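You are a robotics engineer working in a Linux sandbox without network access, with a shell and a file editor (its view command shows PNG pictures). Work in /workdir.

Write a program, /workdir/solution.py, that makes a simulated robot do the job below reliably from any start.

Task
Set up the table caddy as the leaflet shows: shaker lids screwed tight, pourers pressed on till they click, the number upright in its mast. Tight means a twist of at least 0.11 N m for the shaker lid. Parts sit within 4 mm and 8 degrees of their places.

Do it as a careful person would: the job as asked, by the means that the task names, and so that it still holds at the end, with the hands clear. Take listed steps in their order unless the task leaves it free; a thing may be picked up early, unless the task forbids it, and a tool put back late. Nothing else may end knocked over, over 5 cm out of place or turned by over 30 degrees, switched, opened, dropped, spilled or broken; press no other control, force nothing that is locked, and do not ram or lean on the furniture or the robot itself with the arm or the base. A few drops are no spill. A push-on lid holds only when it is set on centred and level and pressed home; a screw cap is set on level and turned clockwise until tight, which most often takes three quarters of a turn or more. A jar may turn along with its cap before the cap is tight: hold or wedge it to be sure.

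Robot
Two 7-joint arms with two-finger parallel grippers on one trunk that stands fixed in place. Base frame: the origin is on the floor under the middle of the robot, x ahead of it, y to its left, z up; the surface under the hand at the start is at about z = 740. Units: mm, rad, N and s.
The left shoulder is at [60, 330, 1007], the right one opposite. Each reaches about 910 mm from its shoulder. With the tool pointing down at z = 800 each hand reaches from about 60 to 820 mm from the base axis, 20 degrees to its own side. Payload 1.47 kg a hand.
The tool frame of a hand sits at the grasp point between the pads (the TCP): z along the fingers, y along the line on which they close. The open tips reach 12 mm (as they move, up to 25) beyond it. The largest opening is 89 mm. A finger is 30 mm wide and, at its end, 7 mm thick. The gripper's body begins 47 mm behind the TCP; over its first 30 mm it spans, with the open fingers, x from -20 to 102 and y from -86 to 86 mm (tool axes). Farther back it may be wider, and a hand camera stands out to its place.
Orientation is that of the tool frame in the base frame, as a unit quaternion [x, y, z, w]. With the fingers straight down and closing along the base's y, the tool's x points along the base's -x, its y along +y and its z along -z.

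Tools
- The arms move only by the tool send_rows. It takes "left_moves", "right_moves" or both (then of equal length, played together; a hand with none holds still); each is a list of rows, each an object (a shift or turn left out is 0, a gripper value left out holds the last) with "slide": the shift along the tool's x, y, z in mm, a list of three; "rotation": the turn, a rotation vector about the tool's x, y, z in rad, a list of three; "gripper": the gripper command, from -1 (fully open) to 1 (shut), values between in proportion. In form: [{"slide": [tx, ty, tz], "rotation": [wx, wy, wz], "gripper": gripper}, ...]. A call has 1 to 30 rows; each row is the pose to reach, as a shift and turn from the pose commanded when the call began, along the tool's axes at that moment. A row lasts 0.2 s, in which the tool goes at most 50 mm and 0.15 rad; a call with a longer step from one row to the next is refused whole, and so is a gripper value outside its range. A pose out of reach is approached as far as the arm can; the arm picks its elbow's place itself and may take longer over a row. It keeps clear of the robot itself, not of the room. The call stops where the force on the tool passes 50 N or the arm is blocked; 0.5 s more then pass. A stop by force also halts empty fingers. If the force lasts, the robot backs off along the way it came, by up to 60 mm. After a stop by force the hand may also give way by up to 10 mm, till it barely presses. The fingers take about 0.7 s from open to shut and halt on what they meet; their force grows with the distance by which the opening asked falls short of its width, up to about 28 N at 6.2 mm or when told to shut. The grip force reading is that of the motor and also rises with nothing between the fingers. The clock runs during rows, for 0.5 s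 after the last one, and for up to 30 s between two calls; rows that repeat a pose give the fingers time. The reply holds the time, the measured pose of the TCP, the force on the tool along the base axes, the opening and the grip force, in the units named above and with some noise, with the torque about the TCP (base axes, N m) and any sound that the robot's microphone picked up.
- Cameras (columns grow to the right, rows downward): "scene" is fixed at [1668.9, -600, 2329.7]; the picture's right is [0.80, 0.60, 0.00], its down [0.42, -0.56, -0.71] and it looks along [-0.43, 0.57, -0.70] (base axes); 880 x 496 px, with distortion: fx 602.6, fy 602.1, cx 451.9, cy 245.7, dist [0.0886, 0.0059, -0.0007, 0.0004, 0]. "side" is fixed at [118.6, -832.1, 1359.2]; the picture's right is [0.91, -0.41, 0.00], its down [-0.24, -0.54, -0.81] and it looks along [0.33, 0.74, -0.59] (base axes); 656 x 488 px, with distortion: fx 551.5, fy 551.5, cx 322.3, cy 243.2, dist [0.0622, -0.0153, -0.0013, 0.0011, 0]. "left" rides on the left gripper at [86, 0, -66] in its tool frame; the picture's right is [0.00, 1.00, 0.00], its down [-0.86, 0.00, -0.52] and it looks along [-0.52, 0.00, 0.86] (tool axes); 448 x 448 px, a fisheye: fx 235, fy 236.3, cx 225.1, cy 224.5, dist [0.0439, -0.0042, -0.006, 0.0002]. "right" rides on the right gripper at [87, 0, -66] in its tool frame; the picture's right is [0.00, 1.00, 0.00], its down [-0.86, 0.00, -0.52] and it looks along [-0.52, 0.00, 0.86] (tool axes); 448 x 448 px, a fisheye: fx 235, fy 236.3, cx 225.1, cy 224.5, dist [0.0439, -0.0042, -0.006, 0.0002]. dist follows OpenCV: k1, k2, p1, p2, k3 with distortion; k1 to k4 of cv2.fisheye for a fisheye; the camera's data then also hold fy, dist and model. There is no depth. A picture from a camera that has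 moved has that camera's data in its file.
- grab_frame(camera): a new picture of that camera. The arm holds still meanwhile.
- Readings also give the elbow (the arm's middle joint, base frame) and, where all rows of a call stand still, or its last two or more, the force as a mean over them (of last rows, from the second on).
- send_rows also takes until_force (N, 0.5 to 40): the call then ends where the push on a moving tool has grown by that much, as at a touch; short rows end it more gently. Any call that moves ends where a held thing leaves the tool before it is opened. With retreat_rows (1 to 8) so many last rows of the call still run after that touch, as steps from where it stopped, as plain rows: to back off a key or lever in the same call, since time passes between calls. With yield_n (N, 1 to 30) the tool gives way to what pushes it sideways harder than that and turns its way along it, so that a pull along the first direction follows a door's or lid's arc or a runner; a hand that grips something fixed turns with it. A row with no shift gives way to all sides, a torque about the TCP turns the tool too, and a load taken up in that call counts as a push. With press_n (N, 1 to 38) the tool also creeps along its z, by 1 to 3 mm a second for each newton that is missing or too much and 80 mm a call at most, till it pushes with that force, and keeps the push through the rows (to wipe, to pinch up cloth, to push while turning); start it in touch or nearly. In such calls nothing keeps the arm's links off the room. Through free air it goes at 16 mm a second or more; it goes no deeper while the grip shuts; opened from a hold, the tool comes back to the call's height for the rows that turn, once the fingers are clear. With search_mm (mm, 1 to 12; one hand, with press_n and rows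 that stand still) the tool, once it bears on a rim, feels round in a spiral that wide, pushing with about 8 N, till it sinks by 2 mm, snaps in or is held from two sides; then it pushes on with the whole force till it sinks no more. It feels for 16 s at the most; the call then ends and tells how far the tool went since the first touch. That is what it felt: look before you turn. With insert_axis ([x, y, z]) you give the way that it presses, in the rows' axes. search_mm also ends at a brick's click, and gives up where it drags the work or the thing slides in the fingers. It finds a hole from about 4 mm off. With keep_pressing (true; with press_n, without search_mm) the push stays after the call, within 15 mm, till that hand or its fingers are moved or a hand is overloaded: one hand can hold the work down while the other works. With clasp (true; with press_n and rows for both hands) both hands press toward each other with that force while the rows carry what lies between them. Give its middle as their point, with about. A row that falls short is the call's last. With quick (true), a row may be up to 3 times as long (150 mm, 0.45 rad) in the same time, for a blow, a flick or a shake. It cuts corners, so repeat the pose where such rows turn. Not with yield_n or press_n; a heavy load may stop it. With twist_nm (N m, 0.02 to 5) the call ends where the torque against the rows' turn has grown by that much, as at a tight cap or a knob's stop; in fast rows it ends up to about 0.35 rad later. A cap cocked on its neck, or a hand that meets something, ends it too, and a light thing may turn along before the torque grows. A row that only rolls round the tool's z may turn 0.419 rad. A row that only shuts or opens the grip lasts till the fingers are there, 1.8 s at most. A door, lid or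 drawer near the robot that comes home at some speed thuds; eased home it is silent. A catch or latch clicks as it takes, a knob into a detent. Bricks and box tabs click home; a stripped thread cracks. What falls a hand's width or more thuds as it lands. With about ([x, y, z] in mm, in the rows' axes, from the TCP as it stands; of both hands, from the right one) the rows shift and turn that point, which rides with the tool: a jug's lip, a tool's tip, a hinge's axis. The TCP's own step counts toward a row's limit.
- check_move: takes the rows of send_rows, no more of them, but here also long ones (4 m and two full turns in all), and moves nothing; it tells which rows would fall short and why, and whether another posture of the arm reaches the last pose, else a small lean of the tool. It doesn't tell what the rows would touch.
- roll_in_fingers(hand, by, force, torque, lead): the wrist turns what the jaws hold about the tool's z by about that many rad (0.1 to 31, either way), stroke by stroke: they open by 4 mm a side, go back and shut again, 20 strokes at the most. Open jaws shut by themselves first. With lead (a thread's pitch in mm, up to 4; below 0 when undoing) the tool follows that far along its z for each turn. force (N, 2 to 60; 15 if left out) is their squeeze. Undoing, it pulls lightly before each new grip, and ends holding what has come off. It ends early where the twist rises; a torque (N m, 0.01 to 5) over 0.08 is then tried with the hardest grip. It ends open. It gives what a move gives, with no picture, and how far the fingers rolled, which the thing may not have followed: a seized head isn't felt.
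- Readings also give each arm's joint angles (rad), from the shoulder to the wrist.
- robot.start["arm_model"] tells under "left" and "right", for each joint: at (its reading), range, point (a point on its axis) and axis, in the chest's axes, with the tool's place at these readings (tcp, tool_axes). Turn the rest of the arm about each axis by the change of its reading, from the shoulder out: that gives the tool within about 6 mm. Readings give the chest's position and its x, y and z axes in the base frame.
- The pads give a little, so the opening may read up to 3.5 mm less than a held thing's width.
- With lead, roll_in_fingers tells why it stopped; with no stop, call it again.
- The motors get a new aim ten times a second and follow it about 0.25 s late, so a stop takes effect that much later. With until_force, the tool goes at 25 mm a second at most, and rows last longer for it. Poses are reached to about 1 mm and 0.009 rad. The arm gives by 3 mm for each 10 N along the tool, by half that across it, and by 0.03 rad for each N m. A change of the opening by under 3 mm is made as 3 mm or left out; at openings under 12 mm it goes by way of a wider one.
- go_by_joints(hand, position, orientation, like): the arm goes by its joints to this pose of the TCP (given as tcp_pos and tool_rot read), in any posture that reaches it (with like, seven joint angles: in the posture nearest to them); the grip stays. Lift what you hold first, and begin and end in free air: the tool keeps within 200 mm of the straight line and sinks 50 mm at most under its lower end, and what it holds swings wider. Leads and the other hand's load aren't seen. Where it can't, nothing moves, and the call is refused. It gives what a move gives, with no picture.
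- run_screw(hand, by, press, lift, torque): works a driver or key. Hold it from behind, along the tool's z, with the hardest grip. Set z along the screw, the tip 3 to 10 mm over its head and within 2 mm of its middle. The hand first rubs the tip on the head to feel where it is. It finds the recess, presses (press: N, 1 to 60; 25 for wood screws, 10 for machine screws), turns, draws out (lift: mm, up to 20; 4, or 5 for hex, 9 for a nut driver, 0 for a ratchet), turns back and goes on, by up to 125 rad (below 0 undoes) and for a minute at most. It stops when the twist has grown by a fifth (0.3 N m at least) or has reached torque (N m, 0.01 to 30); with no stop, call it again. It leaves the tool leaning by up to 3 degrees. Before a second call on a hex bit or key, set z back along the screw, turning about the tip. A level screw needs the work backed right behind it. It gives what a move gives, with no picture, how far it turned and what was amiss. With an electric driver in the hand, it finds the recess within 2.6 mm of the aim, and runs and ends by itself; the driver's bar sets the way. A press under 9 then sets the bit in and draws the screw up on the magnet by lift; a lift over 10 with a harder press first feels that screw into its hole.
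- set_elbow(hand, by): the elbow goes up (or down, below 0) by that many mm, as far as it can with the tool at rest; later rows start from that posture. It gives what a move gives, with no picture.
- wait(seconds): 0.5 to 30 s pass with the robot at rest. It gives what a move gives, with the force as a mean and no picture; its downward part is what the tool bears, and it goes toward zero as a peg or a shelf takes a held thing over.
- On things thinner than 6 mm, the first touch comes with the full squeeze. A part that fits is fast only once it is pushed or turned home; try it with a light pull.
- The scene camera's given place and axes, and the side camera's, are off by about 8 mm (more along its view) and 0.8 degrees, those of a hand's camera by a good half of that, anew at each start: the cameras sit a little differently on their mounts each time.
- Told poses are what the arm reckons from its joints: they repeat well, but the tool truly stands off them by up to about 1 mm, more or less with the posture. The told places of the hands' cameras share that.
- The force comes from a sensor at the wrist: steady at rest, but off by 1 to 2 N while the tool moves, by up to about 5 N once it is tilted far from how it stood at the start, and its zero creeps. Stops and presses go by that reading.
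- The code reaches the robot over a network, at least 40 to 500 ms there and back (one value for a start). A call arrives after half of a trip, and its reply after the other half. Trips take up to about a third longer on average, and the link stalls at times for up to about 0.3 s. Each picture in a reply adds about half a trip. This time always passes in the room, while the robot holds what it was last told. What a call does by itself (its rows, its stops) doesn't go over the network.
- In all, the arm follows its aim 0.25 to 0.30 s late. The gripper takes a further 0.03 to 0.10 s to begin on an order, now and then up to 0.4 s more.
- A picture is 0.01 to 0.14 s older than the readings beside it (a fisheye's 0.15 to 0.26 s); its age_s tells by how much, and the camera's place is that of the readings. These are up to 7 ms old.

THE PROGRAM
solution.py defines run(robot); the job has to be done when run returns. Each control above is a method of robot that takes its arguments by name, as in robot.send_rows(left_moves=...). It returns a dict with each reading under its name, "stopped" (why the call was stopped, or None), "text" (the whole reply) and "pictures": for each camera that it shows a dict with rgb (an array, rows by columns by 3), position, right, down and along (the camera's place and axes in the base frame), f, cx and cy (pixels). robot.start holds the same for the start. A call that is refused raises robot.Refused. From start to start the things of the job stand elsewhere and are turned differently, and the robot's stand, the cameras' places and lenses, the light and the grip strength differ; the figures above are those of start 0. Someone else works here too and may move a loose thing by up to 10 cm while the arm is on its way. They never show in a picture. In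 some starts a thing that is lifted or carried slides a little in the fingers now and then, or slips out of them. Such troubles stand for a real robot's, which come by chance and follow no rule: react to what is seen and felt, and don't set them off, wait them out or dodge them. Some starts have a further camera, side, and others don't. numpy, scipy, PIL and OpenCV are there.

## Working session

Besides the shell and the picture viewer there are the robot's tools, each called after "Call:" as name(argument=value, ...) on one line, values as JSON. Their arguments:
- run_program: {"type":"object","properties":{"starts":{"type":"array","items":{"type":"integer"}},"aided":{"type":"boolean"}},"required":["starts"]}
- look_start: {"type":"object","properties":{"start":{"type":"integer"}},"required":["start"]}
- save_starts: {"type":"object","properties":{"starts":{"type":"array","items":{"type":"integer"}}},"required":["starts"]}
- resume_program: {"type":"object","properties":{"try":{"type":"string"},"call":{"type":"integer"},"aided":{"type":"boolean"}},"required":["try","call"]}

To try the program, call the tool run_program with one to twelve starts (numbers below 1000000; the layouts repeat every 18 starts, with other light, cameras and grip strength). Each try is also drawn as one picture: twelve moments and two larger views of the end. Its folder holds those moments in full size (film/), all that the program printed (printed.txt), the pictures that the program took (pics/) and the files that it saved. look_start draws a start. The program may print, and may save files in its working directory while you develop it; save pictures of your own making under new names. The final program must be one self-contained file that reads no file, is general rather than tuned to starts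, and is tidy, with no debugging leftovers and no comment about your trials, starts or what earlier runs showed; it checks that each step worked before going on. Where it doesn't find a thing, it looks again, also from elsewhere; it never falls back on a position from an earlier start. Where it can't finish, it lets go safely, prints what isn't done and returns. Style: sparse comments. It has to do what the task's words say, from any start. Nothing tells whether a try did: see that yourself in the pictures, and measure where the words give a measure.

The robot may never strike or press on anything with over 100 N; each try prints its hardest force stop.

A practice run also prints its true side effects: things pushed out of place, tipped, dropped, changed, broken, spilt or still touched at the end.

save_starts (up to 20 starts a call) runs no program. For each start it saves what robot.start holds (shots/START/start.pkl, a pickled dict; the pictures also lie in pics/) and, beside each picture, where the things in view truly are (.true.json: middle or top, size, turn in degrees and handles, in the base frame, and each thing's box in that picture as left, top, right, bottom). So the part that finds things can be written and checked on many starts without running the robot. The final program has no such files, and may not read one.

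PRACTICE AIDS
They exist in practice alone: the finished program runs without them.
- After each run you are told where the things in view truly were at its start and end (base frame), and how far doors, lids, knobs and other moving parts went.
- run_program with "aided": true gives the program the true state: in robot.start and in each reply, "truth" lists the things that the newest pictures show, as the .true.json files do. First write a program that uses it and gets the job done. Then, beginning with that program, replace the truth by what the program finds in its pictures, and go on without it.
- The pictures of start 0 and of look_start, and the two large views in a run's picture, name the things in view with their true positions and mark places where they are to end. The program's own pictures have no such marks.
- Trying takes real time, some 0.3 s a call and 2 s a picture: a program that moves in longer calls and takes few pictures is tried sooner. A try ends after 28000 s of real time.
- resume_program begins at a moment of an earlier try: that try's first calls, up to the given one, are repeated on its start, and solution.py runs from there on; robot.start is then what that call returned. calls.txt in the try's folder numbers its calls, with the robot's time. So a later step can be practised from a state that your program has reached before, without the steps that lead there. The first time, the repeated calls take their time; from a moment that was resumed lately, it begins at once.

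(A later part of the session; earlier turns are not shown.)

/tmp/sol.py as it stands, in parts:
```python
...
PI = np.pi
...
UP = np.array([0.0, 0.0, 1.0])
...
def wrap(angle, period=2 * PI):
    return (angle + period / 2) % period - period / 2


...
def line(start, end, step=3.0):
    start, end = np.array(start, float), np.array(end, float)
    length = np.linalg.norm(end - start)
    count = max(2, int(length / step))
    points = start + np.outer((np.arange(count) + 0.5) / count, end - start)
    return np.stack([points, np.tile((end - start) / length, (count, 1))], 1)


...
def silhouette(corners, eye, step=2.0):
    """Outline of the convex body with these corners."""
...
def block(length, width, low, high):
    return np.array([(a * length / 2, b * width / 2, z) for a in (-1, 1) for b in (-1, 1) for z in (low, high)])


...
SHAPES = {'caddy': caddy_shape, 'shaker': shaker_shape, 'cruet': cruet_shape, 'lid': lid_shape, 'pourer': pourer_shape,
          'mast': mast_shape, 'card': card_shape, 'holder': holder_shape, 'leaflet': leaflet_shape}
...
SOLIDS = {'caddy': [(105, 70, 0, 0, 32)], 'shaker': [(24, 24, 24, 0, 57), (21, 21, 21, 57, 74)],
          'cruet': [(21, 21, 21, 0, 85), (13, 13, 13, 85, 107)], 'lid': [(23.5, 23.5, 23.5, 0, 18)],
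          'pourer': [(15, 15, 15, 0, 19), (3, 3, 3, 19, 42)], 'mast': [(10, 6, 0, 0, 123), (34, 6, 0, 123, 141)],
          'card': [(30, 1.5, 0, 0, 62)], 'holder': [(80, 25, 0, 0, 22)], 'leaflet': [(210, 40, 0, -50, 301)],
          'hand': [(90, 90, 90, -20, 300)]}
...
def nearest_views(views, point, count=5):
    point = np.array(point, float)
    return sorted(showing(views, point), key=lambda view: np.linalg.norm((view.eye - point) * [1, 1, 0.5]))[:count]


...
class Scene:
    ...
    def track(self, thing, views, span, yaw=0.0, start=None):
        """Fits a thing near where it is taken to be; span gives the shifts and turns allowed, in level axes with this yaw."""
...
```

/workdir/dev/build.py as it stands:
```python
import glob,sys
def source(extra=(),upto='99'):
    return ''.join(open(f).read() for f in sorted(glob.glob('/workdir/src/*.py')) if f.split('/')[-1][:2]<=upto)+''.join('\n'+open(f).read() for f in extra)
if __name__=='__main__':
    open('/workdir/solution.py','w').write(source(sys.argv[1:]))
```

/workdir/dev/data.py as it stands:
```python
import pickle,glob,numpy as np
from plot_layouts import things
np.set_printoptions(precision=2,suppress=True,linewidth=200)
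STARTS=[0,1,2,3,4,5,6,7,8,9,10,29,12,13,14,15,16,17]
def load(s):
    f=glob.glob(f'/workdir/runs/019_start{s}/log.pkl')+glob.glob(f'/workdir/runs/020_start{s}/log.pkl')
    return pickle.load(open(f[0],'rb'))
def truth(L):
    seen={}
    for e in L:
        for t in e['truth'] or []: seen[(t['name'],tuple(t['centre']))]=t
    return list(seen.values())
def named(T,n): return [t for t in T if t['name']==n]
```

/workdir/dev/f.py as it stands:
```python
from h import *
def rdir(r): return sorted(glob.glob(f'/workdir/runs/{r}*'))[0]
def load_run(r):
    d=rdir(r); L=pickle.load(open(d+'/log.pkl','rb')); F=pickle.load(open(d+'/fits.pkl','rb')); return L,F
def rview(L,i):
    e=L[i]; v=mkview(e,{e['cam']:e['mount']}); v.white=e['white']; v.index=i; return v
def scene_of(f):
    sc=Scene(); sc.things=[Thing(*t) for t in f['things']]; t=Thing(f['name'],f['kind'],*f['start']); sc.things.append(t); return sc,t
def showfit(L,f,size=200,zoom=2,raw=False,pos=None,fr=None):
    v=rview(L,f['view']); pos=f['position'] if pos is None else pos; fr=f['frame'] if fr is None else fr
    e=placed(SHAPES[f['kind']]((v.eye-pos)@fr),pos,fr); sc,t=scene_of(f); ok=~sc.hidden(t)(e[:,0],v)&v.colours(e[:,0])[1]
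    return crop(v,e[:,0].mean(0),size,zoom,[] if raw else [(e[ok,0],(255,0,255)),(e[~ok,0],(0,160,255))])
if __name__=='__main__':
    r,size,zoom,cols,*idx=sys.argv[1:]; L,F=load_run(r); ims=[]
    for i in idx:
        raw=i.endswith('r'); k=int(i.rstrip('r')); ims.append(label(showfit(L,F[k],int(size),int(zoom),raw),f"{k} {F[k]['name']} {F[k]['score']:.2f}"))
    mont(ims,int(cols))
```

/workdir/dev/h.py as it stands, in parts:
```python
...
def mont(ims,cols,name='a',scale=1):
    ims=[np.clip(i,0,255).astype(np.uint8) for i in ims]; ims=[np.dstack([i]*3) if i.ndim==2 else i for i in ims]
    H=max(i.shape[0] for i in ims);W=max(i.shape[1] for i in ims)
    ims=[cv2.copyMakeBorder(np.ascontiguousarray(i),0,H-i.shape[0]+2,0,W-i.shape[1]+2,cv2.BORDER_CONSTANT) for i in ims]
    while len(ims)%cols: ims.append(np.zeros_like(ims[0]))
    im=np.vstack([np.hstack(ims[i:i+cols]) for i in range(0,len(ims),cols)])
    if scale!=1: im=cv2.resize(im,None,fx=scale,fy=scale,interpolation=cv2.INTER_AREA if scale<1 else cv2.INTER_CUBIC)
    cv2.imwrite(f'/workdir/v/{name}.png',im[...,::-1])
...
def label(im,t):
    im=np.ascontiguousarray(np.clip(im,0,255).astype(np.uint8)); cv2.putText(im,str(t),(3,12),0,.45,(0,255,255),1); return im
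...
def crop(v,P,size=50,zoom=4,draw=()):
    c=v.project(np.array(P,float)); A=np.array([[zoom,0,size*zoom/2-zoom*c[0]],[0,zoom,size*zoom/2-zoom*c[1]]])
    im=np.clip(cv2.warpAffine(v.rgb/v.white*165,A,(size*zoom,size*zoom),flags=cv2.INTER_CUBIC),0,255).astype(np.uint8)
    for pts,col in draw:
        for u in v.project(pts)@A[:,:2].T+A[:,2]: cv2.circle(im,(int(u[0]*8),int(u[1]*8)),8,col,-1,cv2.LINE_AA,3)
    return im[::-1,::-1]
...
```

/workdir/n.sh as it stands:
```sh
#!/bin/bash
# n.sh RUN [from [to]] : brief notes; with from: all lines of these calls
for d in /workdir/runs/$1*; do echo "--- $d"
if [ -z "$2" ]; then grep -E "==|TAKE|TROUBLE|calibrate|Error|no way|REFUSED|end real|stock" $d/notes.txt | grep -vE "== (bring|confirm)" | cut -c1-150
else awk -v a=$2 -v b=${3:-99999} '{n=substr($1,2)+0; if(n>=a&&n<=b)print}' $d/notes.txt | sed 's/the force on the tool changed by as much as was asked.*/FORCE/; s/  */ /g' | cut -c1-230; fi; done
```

View /workdir/v/a.png

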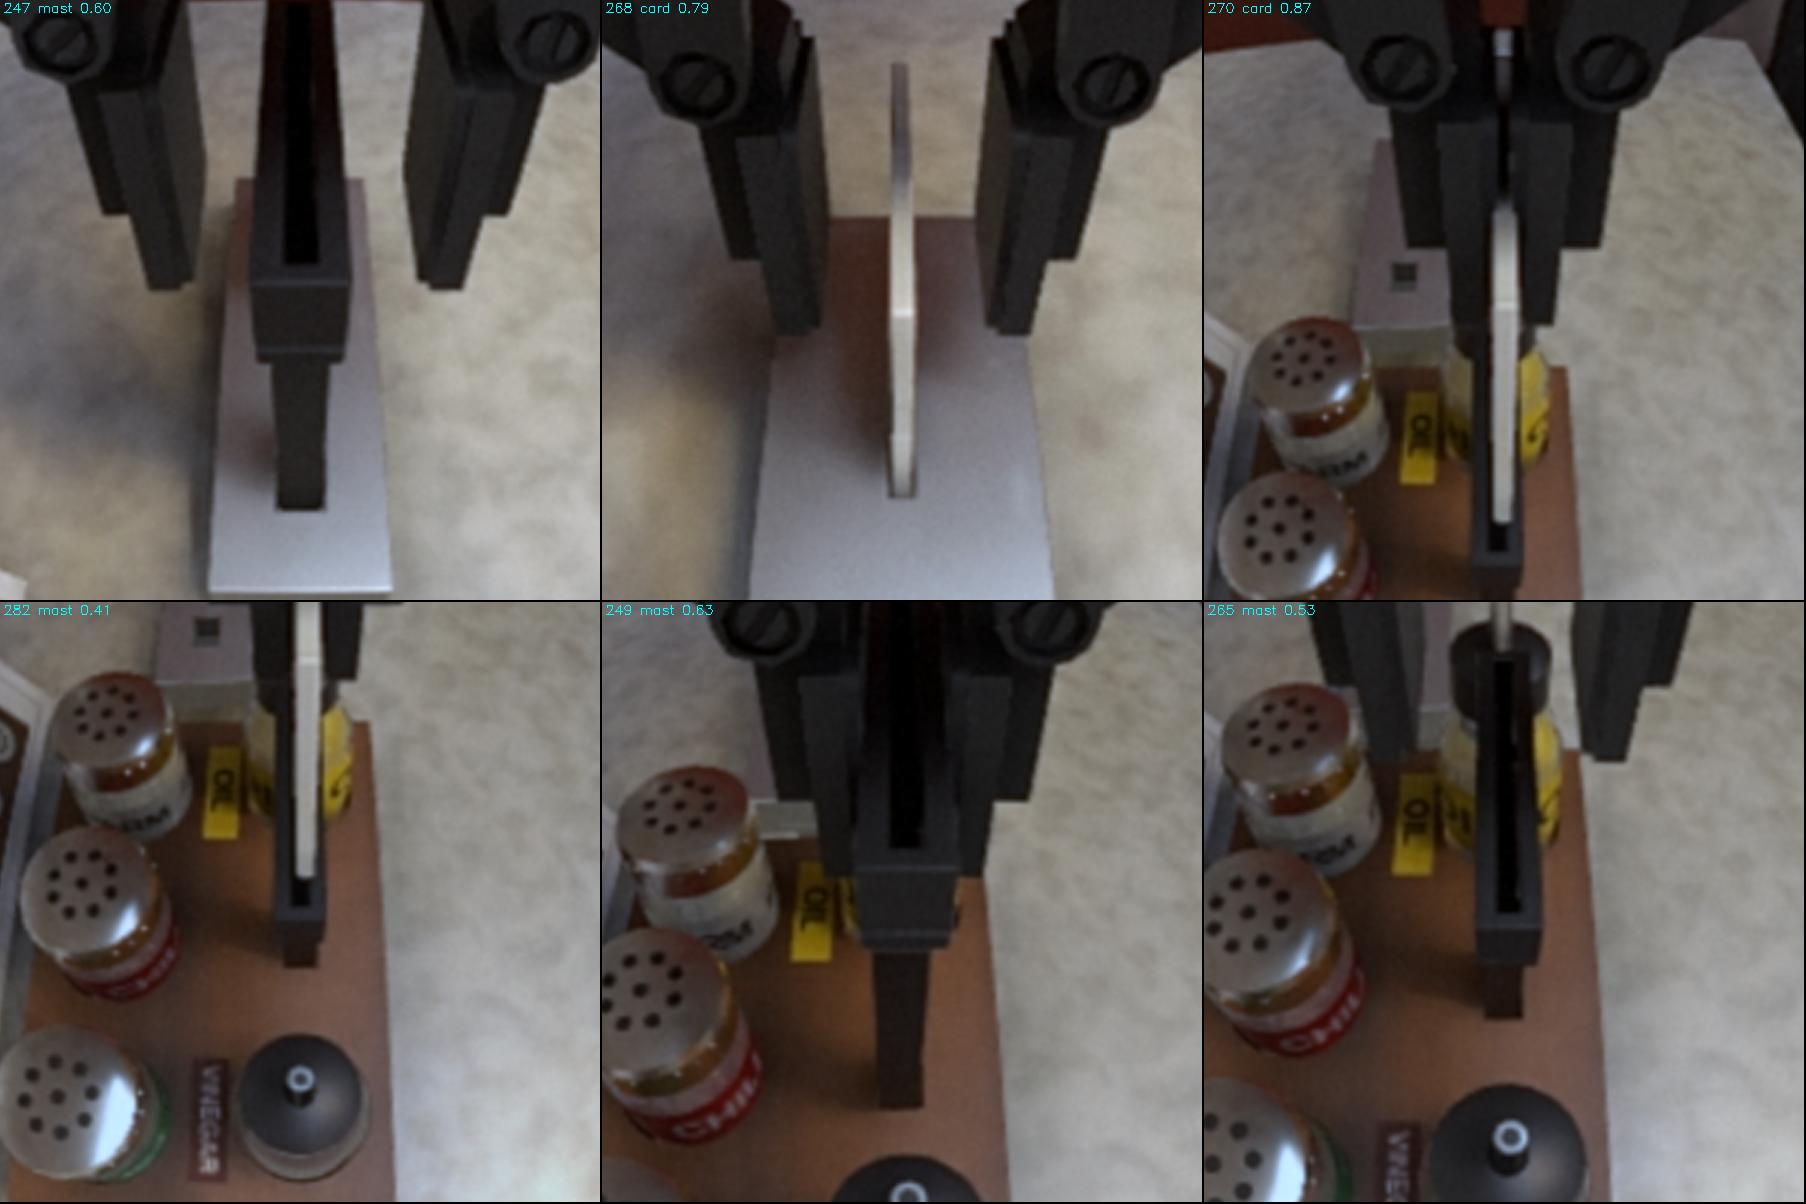

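```bash
cd /workdir/dev; cat h.py | head -60; cat > /tmp/c1.py <<'E'
from f import *
import h
L,F=load_run('032_start3')
def cross(eye,x,half,zs,n=12):
    if abs(eye[0])<x: return np.zeros((0,2,3))
    x=np.copysign(x,eye[0]); return np.vstack([line((x,-half,z),(x,half,z),2*half/n) for z in zs])
def card2(eye): return np.vstack([silhouette(block(60,3,0,62),eye,3),cross(eye,30,1,(0,62))])
def mast2(eye):
    post = silhouette(block(20, 12, 0, 123), eye, 4)
    return np.vstack([silhouette(block(68, 12, 123, 141), eye,3), post[post[:, 0, 2] < 121],cross(eye,34,5,(123,141),8),cross(eye,31,1.3,(141,),8),cross(eye,10,5,(0,),8)])
NM={'mast':'number mast','card':'table number card'}
def truth(v,k): return [t for t in L[v]['truth'] if t['name']==NM[k]][0]
for name,shapes in (('old',dict(SHAPES)),('new',dict(SHAPES,card=card2,mast=mast2))):
  SHAPES.update(shapes); print(name)
  for i in (246,247,265,267,268,282,297,312,327,342,399):
    f=F[i]; sc,t=scene_of(f); v=rview(L,f['view']); tr=truth(f['view'],t.kind); H=SOLIDS[t.kind][-1][4]/2
    t.position=np.array(tr['centre'])-H*UP+[-1,2,0]; t.position[2]=f['start'][0][2]
    r=sc.track(t,[v],(5,5,0,0,0,6)); print(i,t.kind,'%.2f'%r.score,(r.position+H*r.frame[:,2]-tr['centre']).round(1),'%.1f'%np.degrees(wrap(np.arctan2(r.frame[1,0],r.frame[0,0])-np.radians(tr['yaw']),PI)))
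  for i in (249,270,285,300,315,330,345,360,372,387,402,416,428):
    f=F[i]; sc,t=scene_of(f); v=rview(L,f['view']); tr=truth(f['view'],t.kind); H=SOLIDS[t.kind][-1][4]/2; yaw=f['yaw']
    out=[]
    for tip in 0,8:
      t.position=np.array(tr['centre'])-H*t.frame[:,2]+[-1,2,3]
      r=sc.track(t,[v],(6,0,8,0,tip,0),yaw); r=sc.track(t,[v],(1.5,2,1.5,0,tip/4,0),yaw,r)
      out.append(f"{r.score:.2f} {(r.position+H*r.frame[:,2]-tr['centre']).round(1)} tilt {np.degrees(np.arccos(min(1,r.frame[2,2]))):.1f}/{tr['tilt']}")
    print(i,t.kind,*out)
E
PYTHONPATH=.:$PYTHONPATH python3 /tmp/c1.py
```

```text
import sys,time,pickle,glob
sys.path.insert(0,'/workdir/dev')
from build import source
from data import *
open('/tmp/sol.py','w').write(source()); sys.path.insert(0,'/tmp')
from sol import *
import sol
def mkview(e,mount=None):
    h=e['cam']; s=e['state']
    v=View(e['pic'],np.array(s[h+'_tcp_pos'],float),Rotation.from_quat(s[h+'_tool_rot']).as_matrix(),s[h+'_grip_width'],np.zeros(6) if mount is None else mount[h]); v.hand=h; v.tag=e['tag']; v.truth=e.get('truth')
    return v
def rload(r): return pickle.load(open(glob.glob(f'/workdir/runs/{r}*')[0]+'/log.pkl','rb'))
def whiten(vs):
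    for h in('left','right'):
        g=[v for v in vs if v.hand==h]
        if not g: continue
        c=np.vstack([v.counter_colours() for v in g]); tint=np.median(c/c.mean(1,keepdims=True),0)
        for v in g: v.balance(tint)
def mont(ims,cols,name='a',scale=1):
    ims=[np.clip(i,0,255).astype(np.uint8) for i in ims]; ims=[np.dstack([i]*3) if i.ndim==2 else i for i in ims]
    H=max(i.shape[0] for i in ims);W=max(i.shape[1] for i in ims)
    ims=[cv2.copyMakeBorder(np.ascontiguousarray(i),0,H-i.shape[0]+2,0,W-i.shape[1]+2,cv2.BORDER_CONSTANT) for i in ims]
    while len(ims)%cols: ims.append(np.zeros_like(ims[0]))
    im=np.vstack([np.hstack(ims[i:i+cols]) for i in range(0,len(ims),cols)])
    if scale!=1: im=cv2.resize(im,None,fx=scale,fy=scale,interpolation=cv2.INTER_AREA if scale<1 else cv2.INTER_CUBIC)
    cv2.imwrite(f'/workdir/v/{name}.png',im[...,::-1])
def top(a): return np.ascontiguousarray(a.swapaxes(0,1)[::-1,::-1])
def label(im,t):
    im=np.ascontiguousarray(np.clip(im,0,255).astype(np.uint8)); cv2.putText(im,str(t),(3,12),0,.45,(0,255,255),1); return im
def survey(s):
    M=pickle.load(open('/workdir/dev/mounts.pkl','rb'))[s]; L=load(s); vs=[mkview(e,M) for e in L[2:]]; whiten(vs); return vs,truth(L)
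def crop(v,P,size=50,zoom=4,draw=()):
    c=v.project(np.array(P,float)); A=np.array([[zoom,0,size*zoom/2-zoom*c[0]],[0,zoom,size*zoom/2-zoom*c[1]]])
    im=np.clip(cv2.warpAffine(v.rgb/v.white*165,A,(size*zoom,size*zoom),flags=cv2.INTER_CUBIC),0,255).astype(np.uint8)
    for pts,col in draw:
        for u in v.project(pts)@A[:,:2].T+A[:,2]: cv2.circle(im,(int(u[0]*8),int(u[1]*8)),8,col,-1,cv2.LINE_AA,3)
    return im[::-1,::-1]
def gn(views,outline,p,scale,wi=(4,3,2,2,1.5,1.5,1.5,1.5),damp=.3):
    p=np.array(p,float); scale=np.array(scale,float)
    for w in wi:
        J=[];O=[];Wt=[]
        for v in views:
            e,seen=outline(p,v); t=Trace(v,e,7); o,wt=t.nearest(w); wt=wt*seen
            J.append(np.stack([((v.project(outline(p+d,v)[0][:,0])-t.at)*t.normal).sum(1)*100 for d in np.diag(scale/100)],1)); O.append(o); Wt.append(wt)
        J=np.vstack(J);O=np.hstack(O);Wt=np.hstack(Wt); p+=scale*np.linalg.solve(J.T*Wt@J+damp*np.eye(len(p)),J.T*Wt@O)
    return p,np.sqrt((Wt*O**2).sum()/Wt.sum())
def views0(r,idx):
    M=pickle.load(open('/workdir/dev/mounts_ba.pkl','rb'))[0]; L=rload(r); vs=[mkview(L[i],M) for i in idx]
    for v in vs: v.balance(np.float32([174,148,119.5] if v.hand=='left' else [151,124,100]))
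    return vs
def shown(v,o,P,size=130,zoom=3):
    e,seen=o; return crop(v,P,size,zoom,[(e[seen,0],(255,0,255))])
def rg(r,z,n,whole,pos,eye,c=(0,0),F=np.eye(3)):
    a=np.linspace(0,2*PI,n,endpoint=False); e=np.stack([np.array([*c,z])+r*heading(a),heading(a+PI/2)],1); f=facing(e,(eye-pos)@F); return placed(e,pos,F),(f if whole>0 else ~f if whole<0 else f|True)
cat=lambda parts:(np.vstack([a for a,b in parts]),np.hstack([b for a,b in parts]))
def drawn(v,shape,pos,F,size=130,zoom=3,c=None):
    e=placed(shape((v.eye-pos)@F),pos,F); return crop(v,e[:,0].mean(0) if c is None else c,size,zoom,[(e[:,0],(255,0,255))])
old
246 mast 0.61 [-1.3 -1.7  0.5] 0.0
247 mast 0.64 [-1.  -3.4  0.5] 0.0
265 mast 0.54 [-0.6 -2.8  0.5] -0.2
267 card 0.67 [-1.1 -1.4  0. ] -0.0
268 card 0.79 [-1.1 -3.4  0. ] 0.3
282 mast 0.38 [-1.   2.1  0.5] -0.7
297 mast 0.35 [-0.6  6.2  0.5] -0.2
312 mast 0.48 [-0.5  7.   0.5] 0.2
327 mast 0.44 [-0.5  6.4  0.5] 0.1
342 mast 0.53 [-1.3 -2.1  0.5] -1.4
399 mast 0.45 [-0.7  6.1  0.5] -1.1
249 mast 0.63 [-1.  -2.5 -0.9] tilt 0.2/0 0.64 [-1.1 -3.5 -3.1] tilt 0.5/0
270 card 0.78 [ -0.9  -6.1 -11.1] tilt 0.3/0 0.79 [-0.9 -5.4 -8.8] tilt 0.8/0
285 card 0.87 [-0.9  0.8  5.4] tilt 0.2/0 0.87 [-1.   0.2  5.3] tilt 1.9/0
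300 card 0.78 [-0.9 -4.7 -8.7] tilt 0.2/0 0.79 [-0.9 -3.5 -6.5] tilt 0.7/0
315 card 0.88 [-1.  -0.2  3.5] tilt 0.9/1 0.88 [-1.  -0.2  3.6] tilt 0.5/1
330 card 0.84 [ -1.3  -9.6 -20.6] tilt 0.9/1 0.74 [ -1.   -8.6 -12.5] tilt 2.7/1
345 card 0.77 [-1.1 -5.  -7. ] tilt 0.2/0 0.78 [-1.  -4.3 -6.4] tilt 1.2/0
360 card 0.75 [ -1.   -5.5 -16.9] tilt 10.5/11 0.80 [-0.8 -4.6 -3.5] tilt 13.1/11
372 card 0.89 [-1.   2.   8.6] tilt 0.1/0 0.89 [-1.   2.   9.6] tilt 1.4/0
387 card 0.81 [-1.   0.4  4.4] tilt 0.2/7 0.88 [-1.   0.8 13.3] tilt 2.7/7
402 card 0.89 [-1.   2.6 10.7] tilt 0.2/1 0.90 [-1.1  1.7 13. ] tilt 4.3/1
416 card 0.89 [-1.   2.6 10.8] tilt 0.2/1 0.90 [-1.1  1.8 13. ] tilt 4.0/1
428 card 0.83 [-1.2  4.1 19. ] tilt 0.2/1 0.69 [-1.2  4.   4.2] tilt 3.9/1
new
246 mast 0.57 [-1.3 -1.4  0.5] 0.0
247 mast 0.58 [-1.  -3.2  0.5] -0.0
265 mast 0.53 [-0.5 -2.1  0.5] -0.2
267 card 0.70 [-1.1 -1.3  0. ] -0.1
268 card 0.76 [-1.1 -1.4  0. ] 0.2
282 mast 0.45 [-1.1 -1.7  0.5] -1.1
297 mast 0.39 [-0.7  5.1  0.5] -0.4
312 mast 0.53 [-0.8 -2.1  0.5] 0.0
327 mast 0.42 [-0.5  6.5  0.5] 0.1
342 mast 0.44 [-1.2 -0.6  0.5] -1.3
399 mast 0.54 [-1.  -1.9  0.5] -0.7
249 mast 0.65 [-1.  -1.9 -0.1] tilt 0.2/0 0.66 [-1.  -2.6 -1.4] tilt 0.3/0
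270 card 0.82 [-0.9 -5.7 -9.6] tilt 0.3/0 0.82 [-0.9 -6.  -9.1] tilt 1.8/0
285 card 0.89 [-0.9  1.3  6.7] tilt 0.2/0 0.88 [-1.  -1.   4.5] tilt 4.9/0
300 card 0.82 [-0.9 -4.5 -7.6] tilt 0.2/0 0.82 [-0.9 -4.  -6.8] tilt 0.4/0
315 card 0.89 [-1.  -0.6  2.6] tilt 0.9/1 0.89 [-1.  -0.9  2.7] tilt 0.3/1
330 card 0.78 [ -1.1  -9.8 -16.9] tilt 0.9/1 0.65 [ -0.8  -5.9 -13.3] tilt 7.1/1
345 card 0.81 [-1.1 -5.3 -7.3] tilt 0.2/0 0.80 [-1.  -4.7 -5.2] tilt 1.0/0
360 card 0.80 [ -1.   -5.4 -15.5] tilt 10.5/11 0.80 [ -1.   -5.6 -12.8] tilt 13.8/11
372 card 0.90 [-1.   2.6  9.9] tilt 0.1/0 0.80 [-1.   2.3  2.8] tilt 7.6/0
387 card 0.75 [-1.   0.9 -1.5] tilt 0.2/7 0.76 [-1.   0.4  1.7] tilt 7.2/7
402 card 0.88 [-1.   2.   8.9] tilt 0.2/1 0.89 [-1.1  1.6 11.1] tilt 3.0/1
416 card 0.89 [-1.  2.  9.] tilt 0.2/1 0.89 [-1.1  1.7 11.1] tilt 2.8/1
428 card 0.85 [-1.2  3.7 17. ] tilt 0.2/1 0.53 [ -1.1   4.7 -11.3] tilt 7.8/1
```

```bash
cd /workdir; ./n.sh 032_start0 110 125;  grep -n "stock" runs/032_start0/notes.txt | sed -n 2p | cut -c1-900; ./n.sh 032_start0 180 181 | head -30; ./n.sh 032_start3 94 113;  ./n.sh 032_start3 546 553; ./n.sh 032_start3 203 208
```

```text
--- /workdir/runs/032_start0
[110 209s] TAKE herbs right cost 2.2 yaw -20 lean 0 set -20
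[111 211s] > r 1 {'g': -0.49} [ 309.1 -449.6 1050.7] -50.1 -0.0 F [0.1, 0.2, -0.2] Tz 0.01 w 66.0 j67 [1.468, 0.208] 
[113 216s] > r 22 [329.1 76.6 896.1] -22.8 0.1 F [-0.1, 0.2, 0.3] Tz 0.01 w 66.0 j67 [1.216, 0.799] 
[114 218s] > r 4 [331.4 129.2 882.9] -19.9 -0.2 F [0.1, -0.1, -0.1] Tz 0.01 w 66.0 j67 [1.229, 0.819] 
[115 221s] > r 9 {'until_force': 12} [331.4 128.4 849.4] -20.0 -0.2 F [0.2, -0.1, -0.1] Tz 0.0 w 66.0 j67 [1.169, 0.792] 
[116 221s] look 23
[116 221s] fit 44 herbs v 23 (12, 12, 0, 0, 0, 0) score 0.64 seen 1.00 d [-0.1 -1.2 0. ] err [-0.1 -1.3 0. ] tilt 0.0/0
[117 223s] > r 3 [331.1 127.4 837.7] -19.9 -0.2 F [0.1, 0.1, -0.1] Tz 0.01 w 66.0 j67 [1.148, 0.78] 
[118 226s] > r 11 {'until_force': 8} [330.9 127.5 795.1] -19.9 -0.2 F [0.0, 0.0, 0.1] Tz 0.02 w 66.0 j67 [1.08, 0.747] 
[119 226s] look 24
[119 226s] fit 45 herbs v 24 (5, 5, 0, 0, 0, 0) score 0.60 seen 0.98 d [-0.3 -0.1 0. ] err [-0.4 -1.4 0. ] tilt 0.0/0
[120 229s] > r 1 {'g': 1} [331. 127.9 795.4] -19.9 -0.2 F [-0.1, -0.6, 2.6] Tz 0.01 w 48.1 j67 [1.08, 0.749] 
[121 230s] > r 5 [329.9 127.7 823.7] -19.9 -0.3 F [-0.3, 0.0, -1.8] Tz 0.01 w 48.1 j67 [1.127, 0.771] 
[121 230s] == bring right 
[123 233s] > r 5 [330.2 127.2 897.6] -20.0 -0.5 F [0.1, -0.3, -0.1] Tz 0.0 w 29.7 j67 [1.26, 0.831] the held thing left the tool; the commanded pose is now the 
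[124 234s] > r 0 {'seconds': 1} [330.2 127.2 897.6] -20.0 -0.5 F [-0.2, 0.0, -0.2] Tz 0.0 w 0.0 j67 [1.26, 0.829] 
[124 234s] TROUBLE Trouble the herbs slipped out of the hand
[124 234s] == clear
[125 237s] > r 6 [330.5 127.5 942.8] -20.0 -0.5 F [0.0, 0.1, -0.3] Tz 0.02 w 0.0 j67 [1.346, 0.862] 
187:[181 323s] stock [] [('caddy', [349.0, -108.0, 740.0]), ('leaflet', [599.0, 27.0, 740.0]), ('holder', [498.0, -291.0, 740.0]), ('chili', [353.0, -73.0, 748.0]), ('cheese', [421.0, -82.0, 748.0]), ('mast', [502.0, -246.0, 745.0]), ('card', [494.0, -331.0, 745.0]), ('herbs', [286.0, -65.0, 748.0]), ('oil', [370.0, 25.0, 740.0]), ('vinegar', [510.0, -9.0, 740.0]), ('lid', [321.0, -335.0, 740.0]), ('lid', [410.0, -291.0, 740.0]), ('lid', [577.0, -236.0, 740.0]), ('pourer', [403.0, -483.0, 755.0]), ('pourer', [279.0, -267.0, 755.0])]
--- /workdir/runs/032_start0
[180 323s] > r 10 [ 319. -405. 1010.3] -120.0 -0.2 F [-0.1, -0.1, -0.2] Tz 0.01 w 88.8 j67 [1.522, 1.248] 
[181 323s] look 37
[181 323s] fit 46 chili v 34 (4, 4, 0, 0, 0, 0) score 0.59 seen 4.00 d [ 1. -0.4 0. ] err [ 0.1 -0.9 0. ] tilt 0.0/0
[181 323s] fit 47 cheese v 34 (4, 4, 0, 0, 0, 0) score 0.58 seen 4.00 d [-0.7 -0.1 0. ] err [-0.1 -1.1 -0. ] tilt 0.0/0
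[181 323s] fit 48 mast v 33 (4, 4, 0, 0, 0, 4) score 0.66 seen 3.61 d [ 0.3 -0.3 0. ] err [-0.2 -1.3 0.5] tilt 0.0/0
[181 323s] fit 49 card v 32 (4, 4, 0, 0, 0, 4) score 0.60 seen 2.63 d [0.3 0.4 0. ] err [-0.1 -0.1 0. ] tilt 0.0/0
[181 323s] fit 50 herbs v 33 (4, 4, 0, 0, 0, 0) score 0.34 seen 4.00 d [ 0.9 -0.8 0. ] err [ -65.4 -245.8 21. ] tilt 0.0/90
[181 323s] stock [] [('caddy', [349.0, -108.0, 740.0]), ('leaflet', [599.0, 27.0, 740.0]), ('holder', [498.0, -291.0, 740.0]), ('chili', [353.0, -73.0, 748.0]), ('cheese', [421.0, -82.0, 748.0]), ('mast', [502.0, -246.0, 745.0]), 
[181 323s] == screw_lid cheese
--- /workdir/runs/032_start3
[94 169s] > r 3 [413.3 192.4 836.6] 119.8 0.2 F [-0.1, 0.0, -1.4] Tz -0.01 w 47.5 j67 [1.127, -0.782] 
[95 172s] > r 12 [532.6 -50.8 899.1] 99.9 0.3 F [0.1, 0.4, -1.2] Tz 0.0 w 47.5 j67 [1.056, -0.939] 
[96 176s] > r 15 {'until_force': 12} [533. -50.9 839.2] 99.9 0.3 F [-0.1, 0.1, -0.9] Tz -0.01 w 47.5 j67 [0.93, -0.888] 
[97 176s] look 20
[97 176s] HELD 27 chili v 20 0.68 0.68 0.48 0.45 0.48 0.48 d [0.4 0.2 0.8] err [-0.5 -0.9 0.9] tilt 0.2/0
[97 176s] fit 38 caddy v 20 (12, 12, 0, 0, 0, 4) score 0.72 seen 0.64 d [-0. 0. 0.] err [-1.2 -0.7 0. ] tilt 0.0/0
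[97 176s] fit 39 caddy v 20 (5, 5, 0, 0, 0, 4) score 0.72 seen 0.64 d [-0. 0. 0.] err [-1.2 -0.7 0. ] tilt 0.0/0
[97 176s] fit 40 caddy v 20 (1.5, 1.5, 2, 0.5, 0.5, 0.5) score 0.78 seen 0.64 d [0.2 0.1 0.8] err [-0.9 -0.6 0.8] tilt 0.1/0
[98 178s] > r 3 [533. -50.9 839.3] 99.9 0.3 F [-0.2, 0.0, -1.1] Tz 0.0 w 47.5 j67 [0.93, -0.888] 
[99 183s] > r 19 {'until_force': 4} [533.1 -51. 803. ] 99.9 0.3 F [0.4, 0.0, 0.8] Tz 0.01 w 47.5 j67 [0.859, -0.857] FORCE
[100 183s] look 21
[100 183s] fit 41 caddy v 21 (12, 12, 0, 0, 0, 4) score 0.50 seen 0.55 d [-0.3 0.1 0. ] err [-1.5 -0.6 0. ] tilt 0.0/0
[100 183s] TROUBLE Lost the caddy is not where it was
[101 186s] > r 7 [532.5 -50.6 839. ] 99.9 0.3 F [0.1, 0.4, -1.1] Tz -0.02 w 47.5 j67 [0.927, -0.892] 
[101 186s] == bring right 
[103 188s] > r 5 [532.3 -50.6 898.8] 99.9 0.3 F [-0.1, 0.2, -1.1] Tz -0.01 w 47.5 j67 [1.051, -0.948] 
[104 189s] > r 3 [532.2 -50.6 898.6] 99.9 0.3 F [-0.4, 0.2, -1.2] Tz -0.02 w 47.5 j67 [1.051, -0.948] 
[105 193s] > r 15 {'until_force': 12} [531.9 -50.7 838.3] 99.9 0.3 F [-0.1, 0.1, -1.2] Tz -0.01 w 47.5 j67 [0.922, -0.897] 
[106 193s] look 22
[106 193s] HELD 43 chili v 22 0.68 0.68 0.48 0.48 0.48 0.48 d [-0.1 -0.2 -0.1] err [-0.4 -1.7 0.9] tilt 0.2/0
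[106 193s] fit 54 caddy v 22 (12, 12, 0, 0, 0, 4) score 0.68 seen 0.63 d [-0.1 0. 0. ] err [-1.3 -0.6 0. ] tilt 0.0/0
[106 193s] fit 55 caddy v 22 (5, 5, 0, 0, 0, 4) score 0.68 seen 0.63 d [0. 0. 0.] err [-1.3 -0.6 0. ] tilt 0.0/0
[106 193s] fit 56 caddy v 22 (1.5, 1.5, 2, 0.5, 0.5, 0.5) score 0.79 seen 0.63 d [0.2 0.1 0.9] err [-1. -0.6 0.9] tilt 0.1/0
[107 195s] > r 3 [532. -50.9 839. ] 99.9 0.3 F [-0.1, 0.2, -1.1] Tz -0.01 w 47.5 j67 [0.922, -0.897] 
[108 200s] > r 18 {'until_force': 4} [532.5 -50.9 802.9] 99.9 0.3 F [-0.1, -0.3, 0.3] Tz -0.01 w 47.5 j67 [0.852, -0.866] FORCE
[109 200s] look 23
[109 200s] fit 57 caddy v 23 (12, 12, 0, 0, 0, 4) score 0.56 seen 0.54 d [-0. -0. 0.] err [-1.3 -0.7 0. ] tilt 0.0/0
[109 200s] == confirm right 
[110 202s] > r 3 [532.5 -50.9 802.9] 99.9 0.3 F [0.1, 0.0, 0.4] Tz -0.01 w 47.5 j67 [0.852, -0.864] 
[111 203s] > r 1 {'g': -0.4} [532.5 -50.9 802.8] 99.9 0.3 F [-0.2, -0.5, 0.5] Tz 0.0 w 61.6 j67 [0.852, -0.864] 
[112 205s] > r 6 [532. -51.3 857.7] 99.9 0.3 F [-0.2, 0.0, 0.3] Tz -0.01 w 61.6 j67 [0.958, -0.92] 
[113 205s] look 24
[113 205s] fit 58 caddy v 24 (6, 6, 0, 0, 0, 4) score 0.76 seen 0.65 d [-0.1 0. 0. ] err [-1.4 -0.7 0. ] tilt 0.0/0
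[113 205s] fit 59 chili v 24 (4, 4, 0, 0, 0, 0) score 0.57 seen 1.00 d [0.3 0.2 0. ] err [-1.1 -1.5 0. ] tilt 0.0/0
[113 205s] == seat_jar herbs
--- /workdir/runs/032_start3
[546 1023s] > r 6 [453.6 32.6 907.4] 130.0 -43.3 F [-0.3, -0.1, 0.7] Tz 0.03 w 43.6 j67 [1.295, -0.963] 
[547 1023s] look 80
[547 1023s] fit 237 caddy v 80 (6, 6, 0, 0, 0, 4) score 0.57 seen 0.51 d [-1.5 0.6 0. ] err [-1.5 -0.9 0. ] tilt 0.0/0
[547 1023s] fit 238 pourer v 80 (4, 4, 0, 0, 0, 0) score 0.51 seen 1.00 d [ 2.5 -2.4 0. ] err [ 1.1 -4.5 -1. ] tilt 0.0/0
[547 1023s] == press_home pourer
[548 1025s] > r 1 {'g': -0.13} [453.2 32.2 907.2] 130.0 -43.3 F [-0.4, 0.0, 0.6] Tz 0.03 w 49.6 j67 [1.295, -0.962] 
[550 1027s] > r 4 [453.1 32.7 947.2] 129.9 -43.2 F [-0.6, 0.0, 1.0] Tz 0.04 w 49.6 j67 [1.374, -1.016] 
[551 1030s] > r 8 [461.2 20.2 944.1] 129.9 -0.1 F [-0.3, 0.0, 0.5] Tz 0.0 w 49.6 j67 [1.089, -1.569] 
[552 1032s] > r 5 {'until_force': 12} [461.4 20.4 931.6] 129.9 -0.1 F [-0.2, 0.2, 0.5] Tz 0.0 w 49.6 j67 [1.056, -1.571] 
[553 1032s] look 81
[553 1032s] fit 239 caddy v 81 (12, 12, 0, 0, 0, 4) score 0.48 seen 0.51 d [0.3 0.2 0. ] err [-1.2 -0.8 0. ] tilt 0.0/0
[553 1032s] TROUBLE Lost the caddy is not where it was
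[553 1032s] == clear
--- /workdir/runs/032_start3
[203 392s] > l 1 {'g': -0.44} [ 529.5 -115.6 882.3] -53.8 16.3 F [-0.4, -0.3, 0.9] Tz 0.03 w 64.0 j67 [0.735, 0.134] 
[205 394s] > l 4 [ 529.6 -115.8 930.5] -53.8 16.3 F [-0.2, 0.1, 0.8] Tz 0.02 w 64.0 j67 [0.836, 0.094] 
[206 396s] > l 11 [327.2 -33.8 825.1] -60.0 -7.9 F [-0.1, 0.0, 0.1] Tz 0.0 w 64.0 j67 [0.937, 0.18] 
[207 398s] > l 5 {'until_force': 12} [327. -34.1 811.5] -59.9 -8.0 F [-0.3, 0.1, 0.4] Tz 0.01 w 64.0 j67 [0.911, 0.202] 
[208 398s] look 34
[208 398s] fit 99 lid v 34 (12, 12, 0, 0, 0, 6) score -0.04 seen 1.00 d [-7.7 -8.9 0. ] err [ 39. -22.8 0. ] tilt 0.0/0
[208 398s] TROUBLE Lost the lid is not where it was
[208 398s] == clear
```

```bash
cd /workdir; grep -l -E "left the tool|slipped|thud" runs/*/notes.txt runs/*/printed.txt 2>/dev/null; grep -E "left the tool|slipped|thud" runs/*/notes.txt | grep -v 032_start1 | cut -c1-260; ls runs | wc -l; ls runs | tail -30 | tr '\n' ' '
```

```text
runs/028_start0/notes.txt
runs/032_start0/notes.txt
runs/032_start1/notes.txt
runs/010_start0/printed.txt
runs/011_start0/printed.txt
runs/032_start0/printed.txt
runs/032_start1/printed.txt
runs/028_start0/notes.txt:[383 769s]    > r 1 {'g': -1.0} [ 309.9 -449.7 1049.8] -49.9 0.0 F [0.1, 0.1, 0.1] Tz -0.01 w 88.8 j67 [1.723, 1.145]  {'heard': 'thud'}
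runs/032_start0/notes.txt:[123 233s]    > r 5  [330.2 127.2 897.6] -20.0 -0.5 F [0.1, -0.3, -0.1] Tz 0.0 w 29.7 j67 [1.26, 0.831]  the held thing left the tool; the commanded pose is now the 
runs/032_start0/notes.txt:[124 234s] TROUBLE Trouble the herbs slipped out of the hand
57
020_start12 020_start13 020_start14 020_start15 020_start16 020_start17 020_start29 020_start9 021_start0 022_start0 023_start0 023_start1 023_start2 024_start0 024_start1 024_start3 025_start0 025_start1 025_start3 026_start1 027_start1 028_start0 028_start1 028_start3 029_start0 030_start0 031_start1 032_start0 032_start1 032_start3 
```

```bash
cd /workdir/dev; cat > /tmp/c2.py <<'E'
from f import *
L,F=load_run('032_start0'); ims=[]
P=np.array([352,180,764.]); vs=[rview(L,i) for i in range(26,38)]
for v in nearest_views(vs,P,6): ims.append(label(crop(v,P,100,3),v.index))
L,F=load_run('028_start0'); P=np.array([251,-485,761.]); n=len(L)
vs=[rview(L,i) for i in range(n-40,n)]
for v in nearest_views(vs,P,6): ims.append(label(crop(v,P,100,3),v.index))
L,F=load_run('032_start3')
for k in 41,239: ims.append(cv2.resize(showfit(L,F[k],300,2),(300,300),interpolation=cv2.INTER_AREA))
mont(ims,6)
E
PYTHONPATH=.:$PYTHONPATH python3 /tmp/c2.py; grep -n "pourer" /workdir/runs/02[45]*/notes.txt | grep -iE "trouble" | cut -c1-200
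```

```text
(no output)
```

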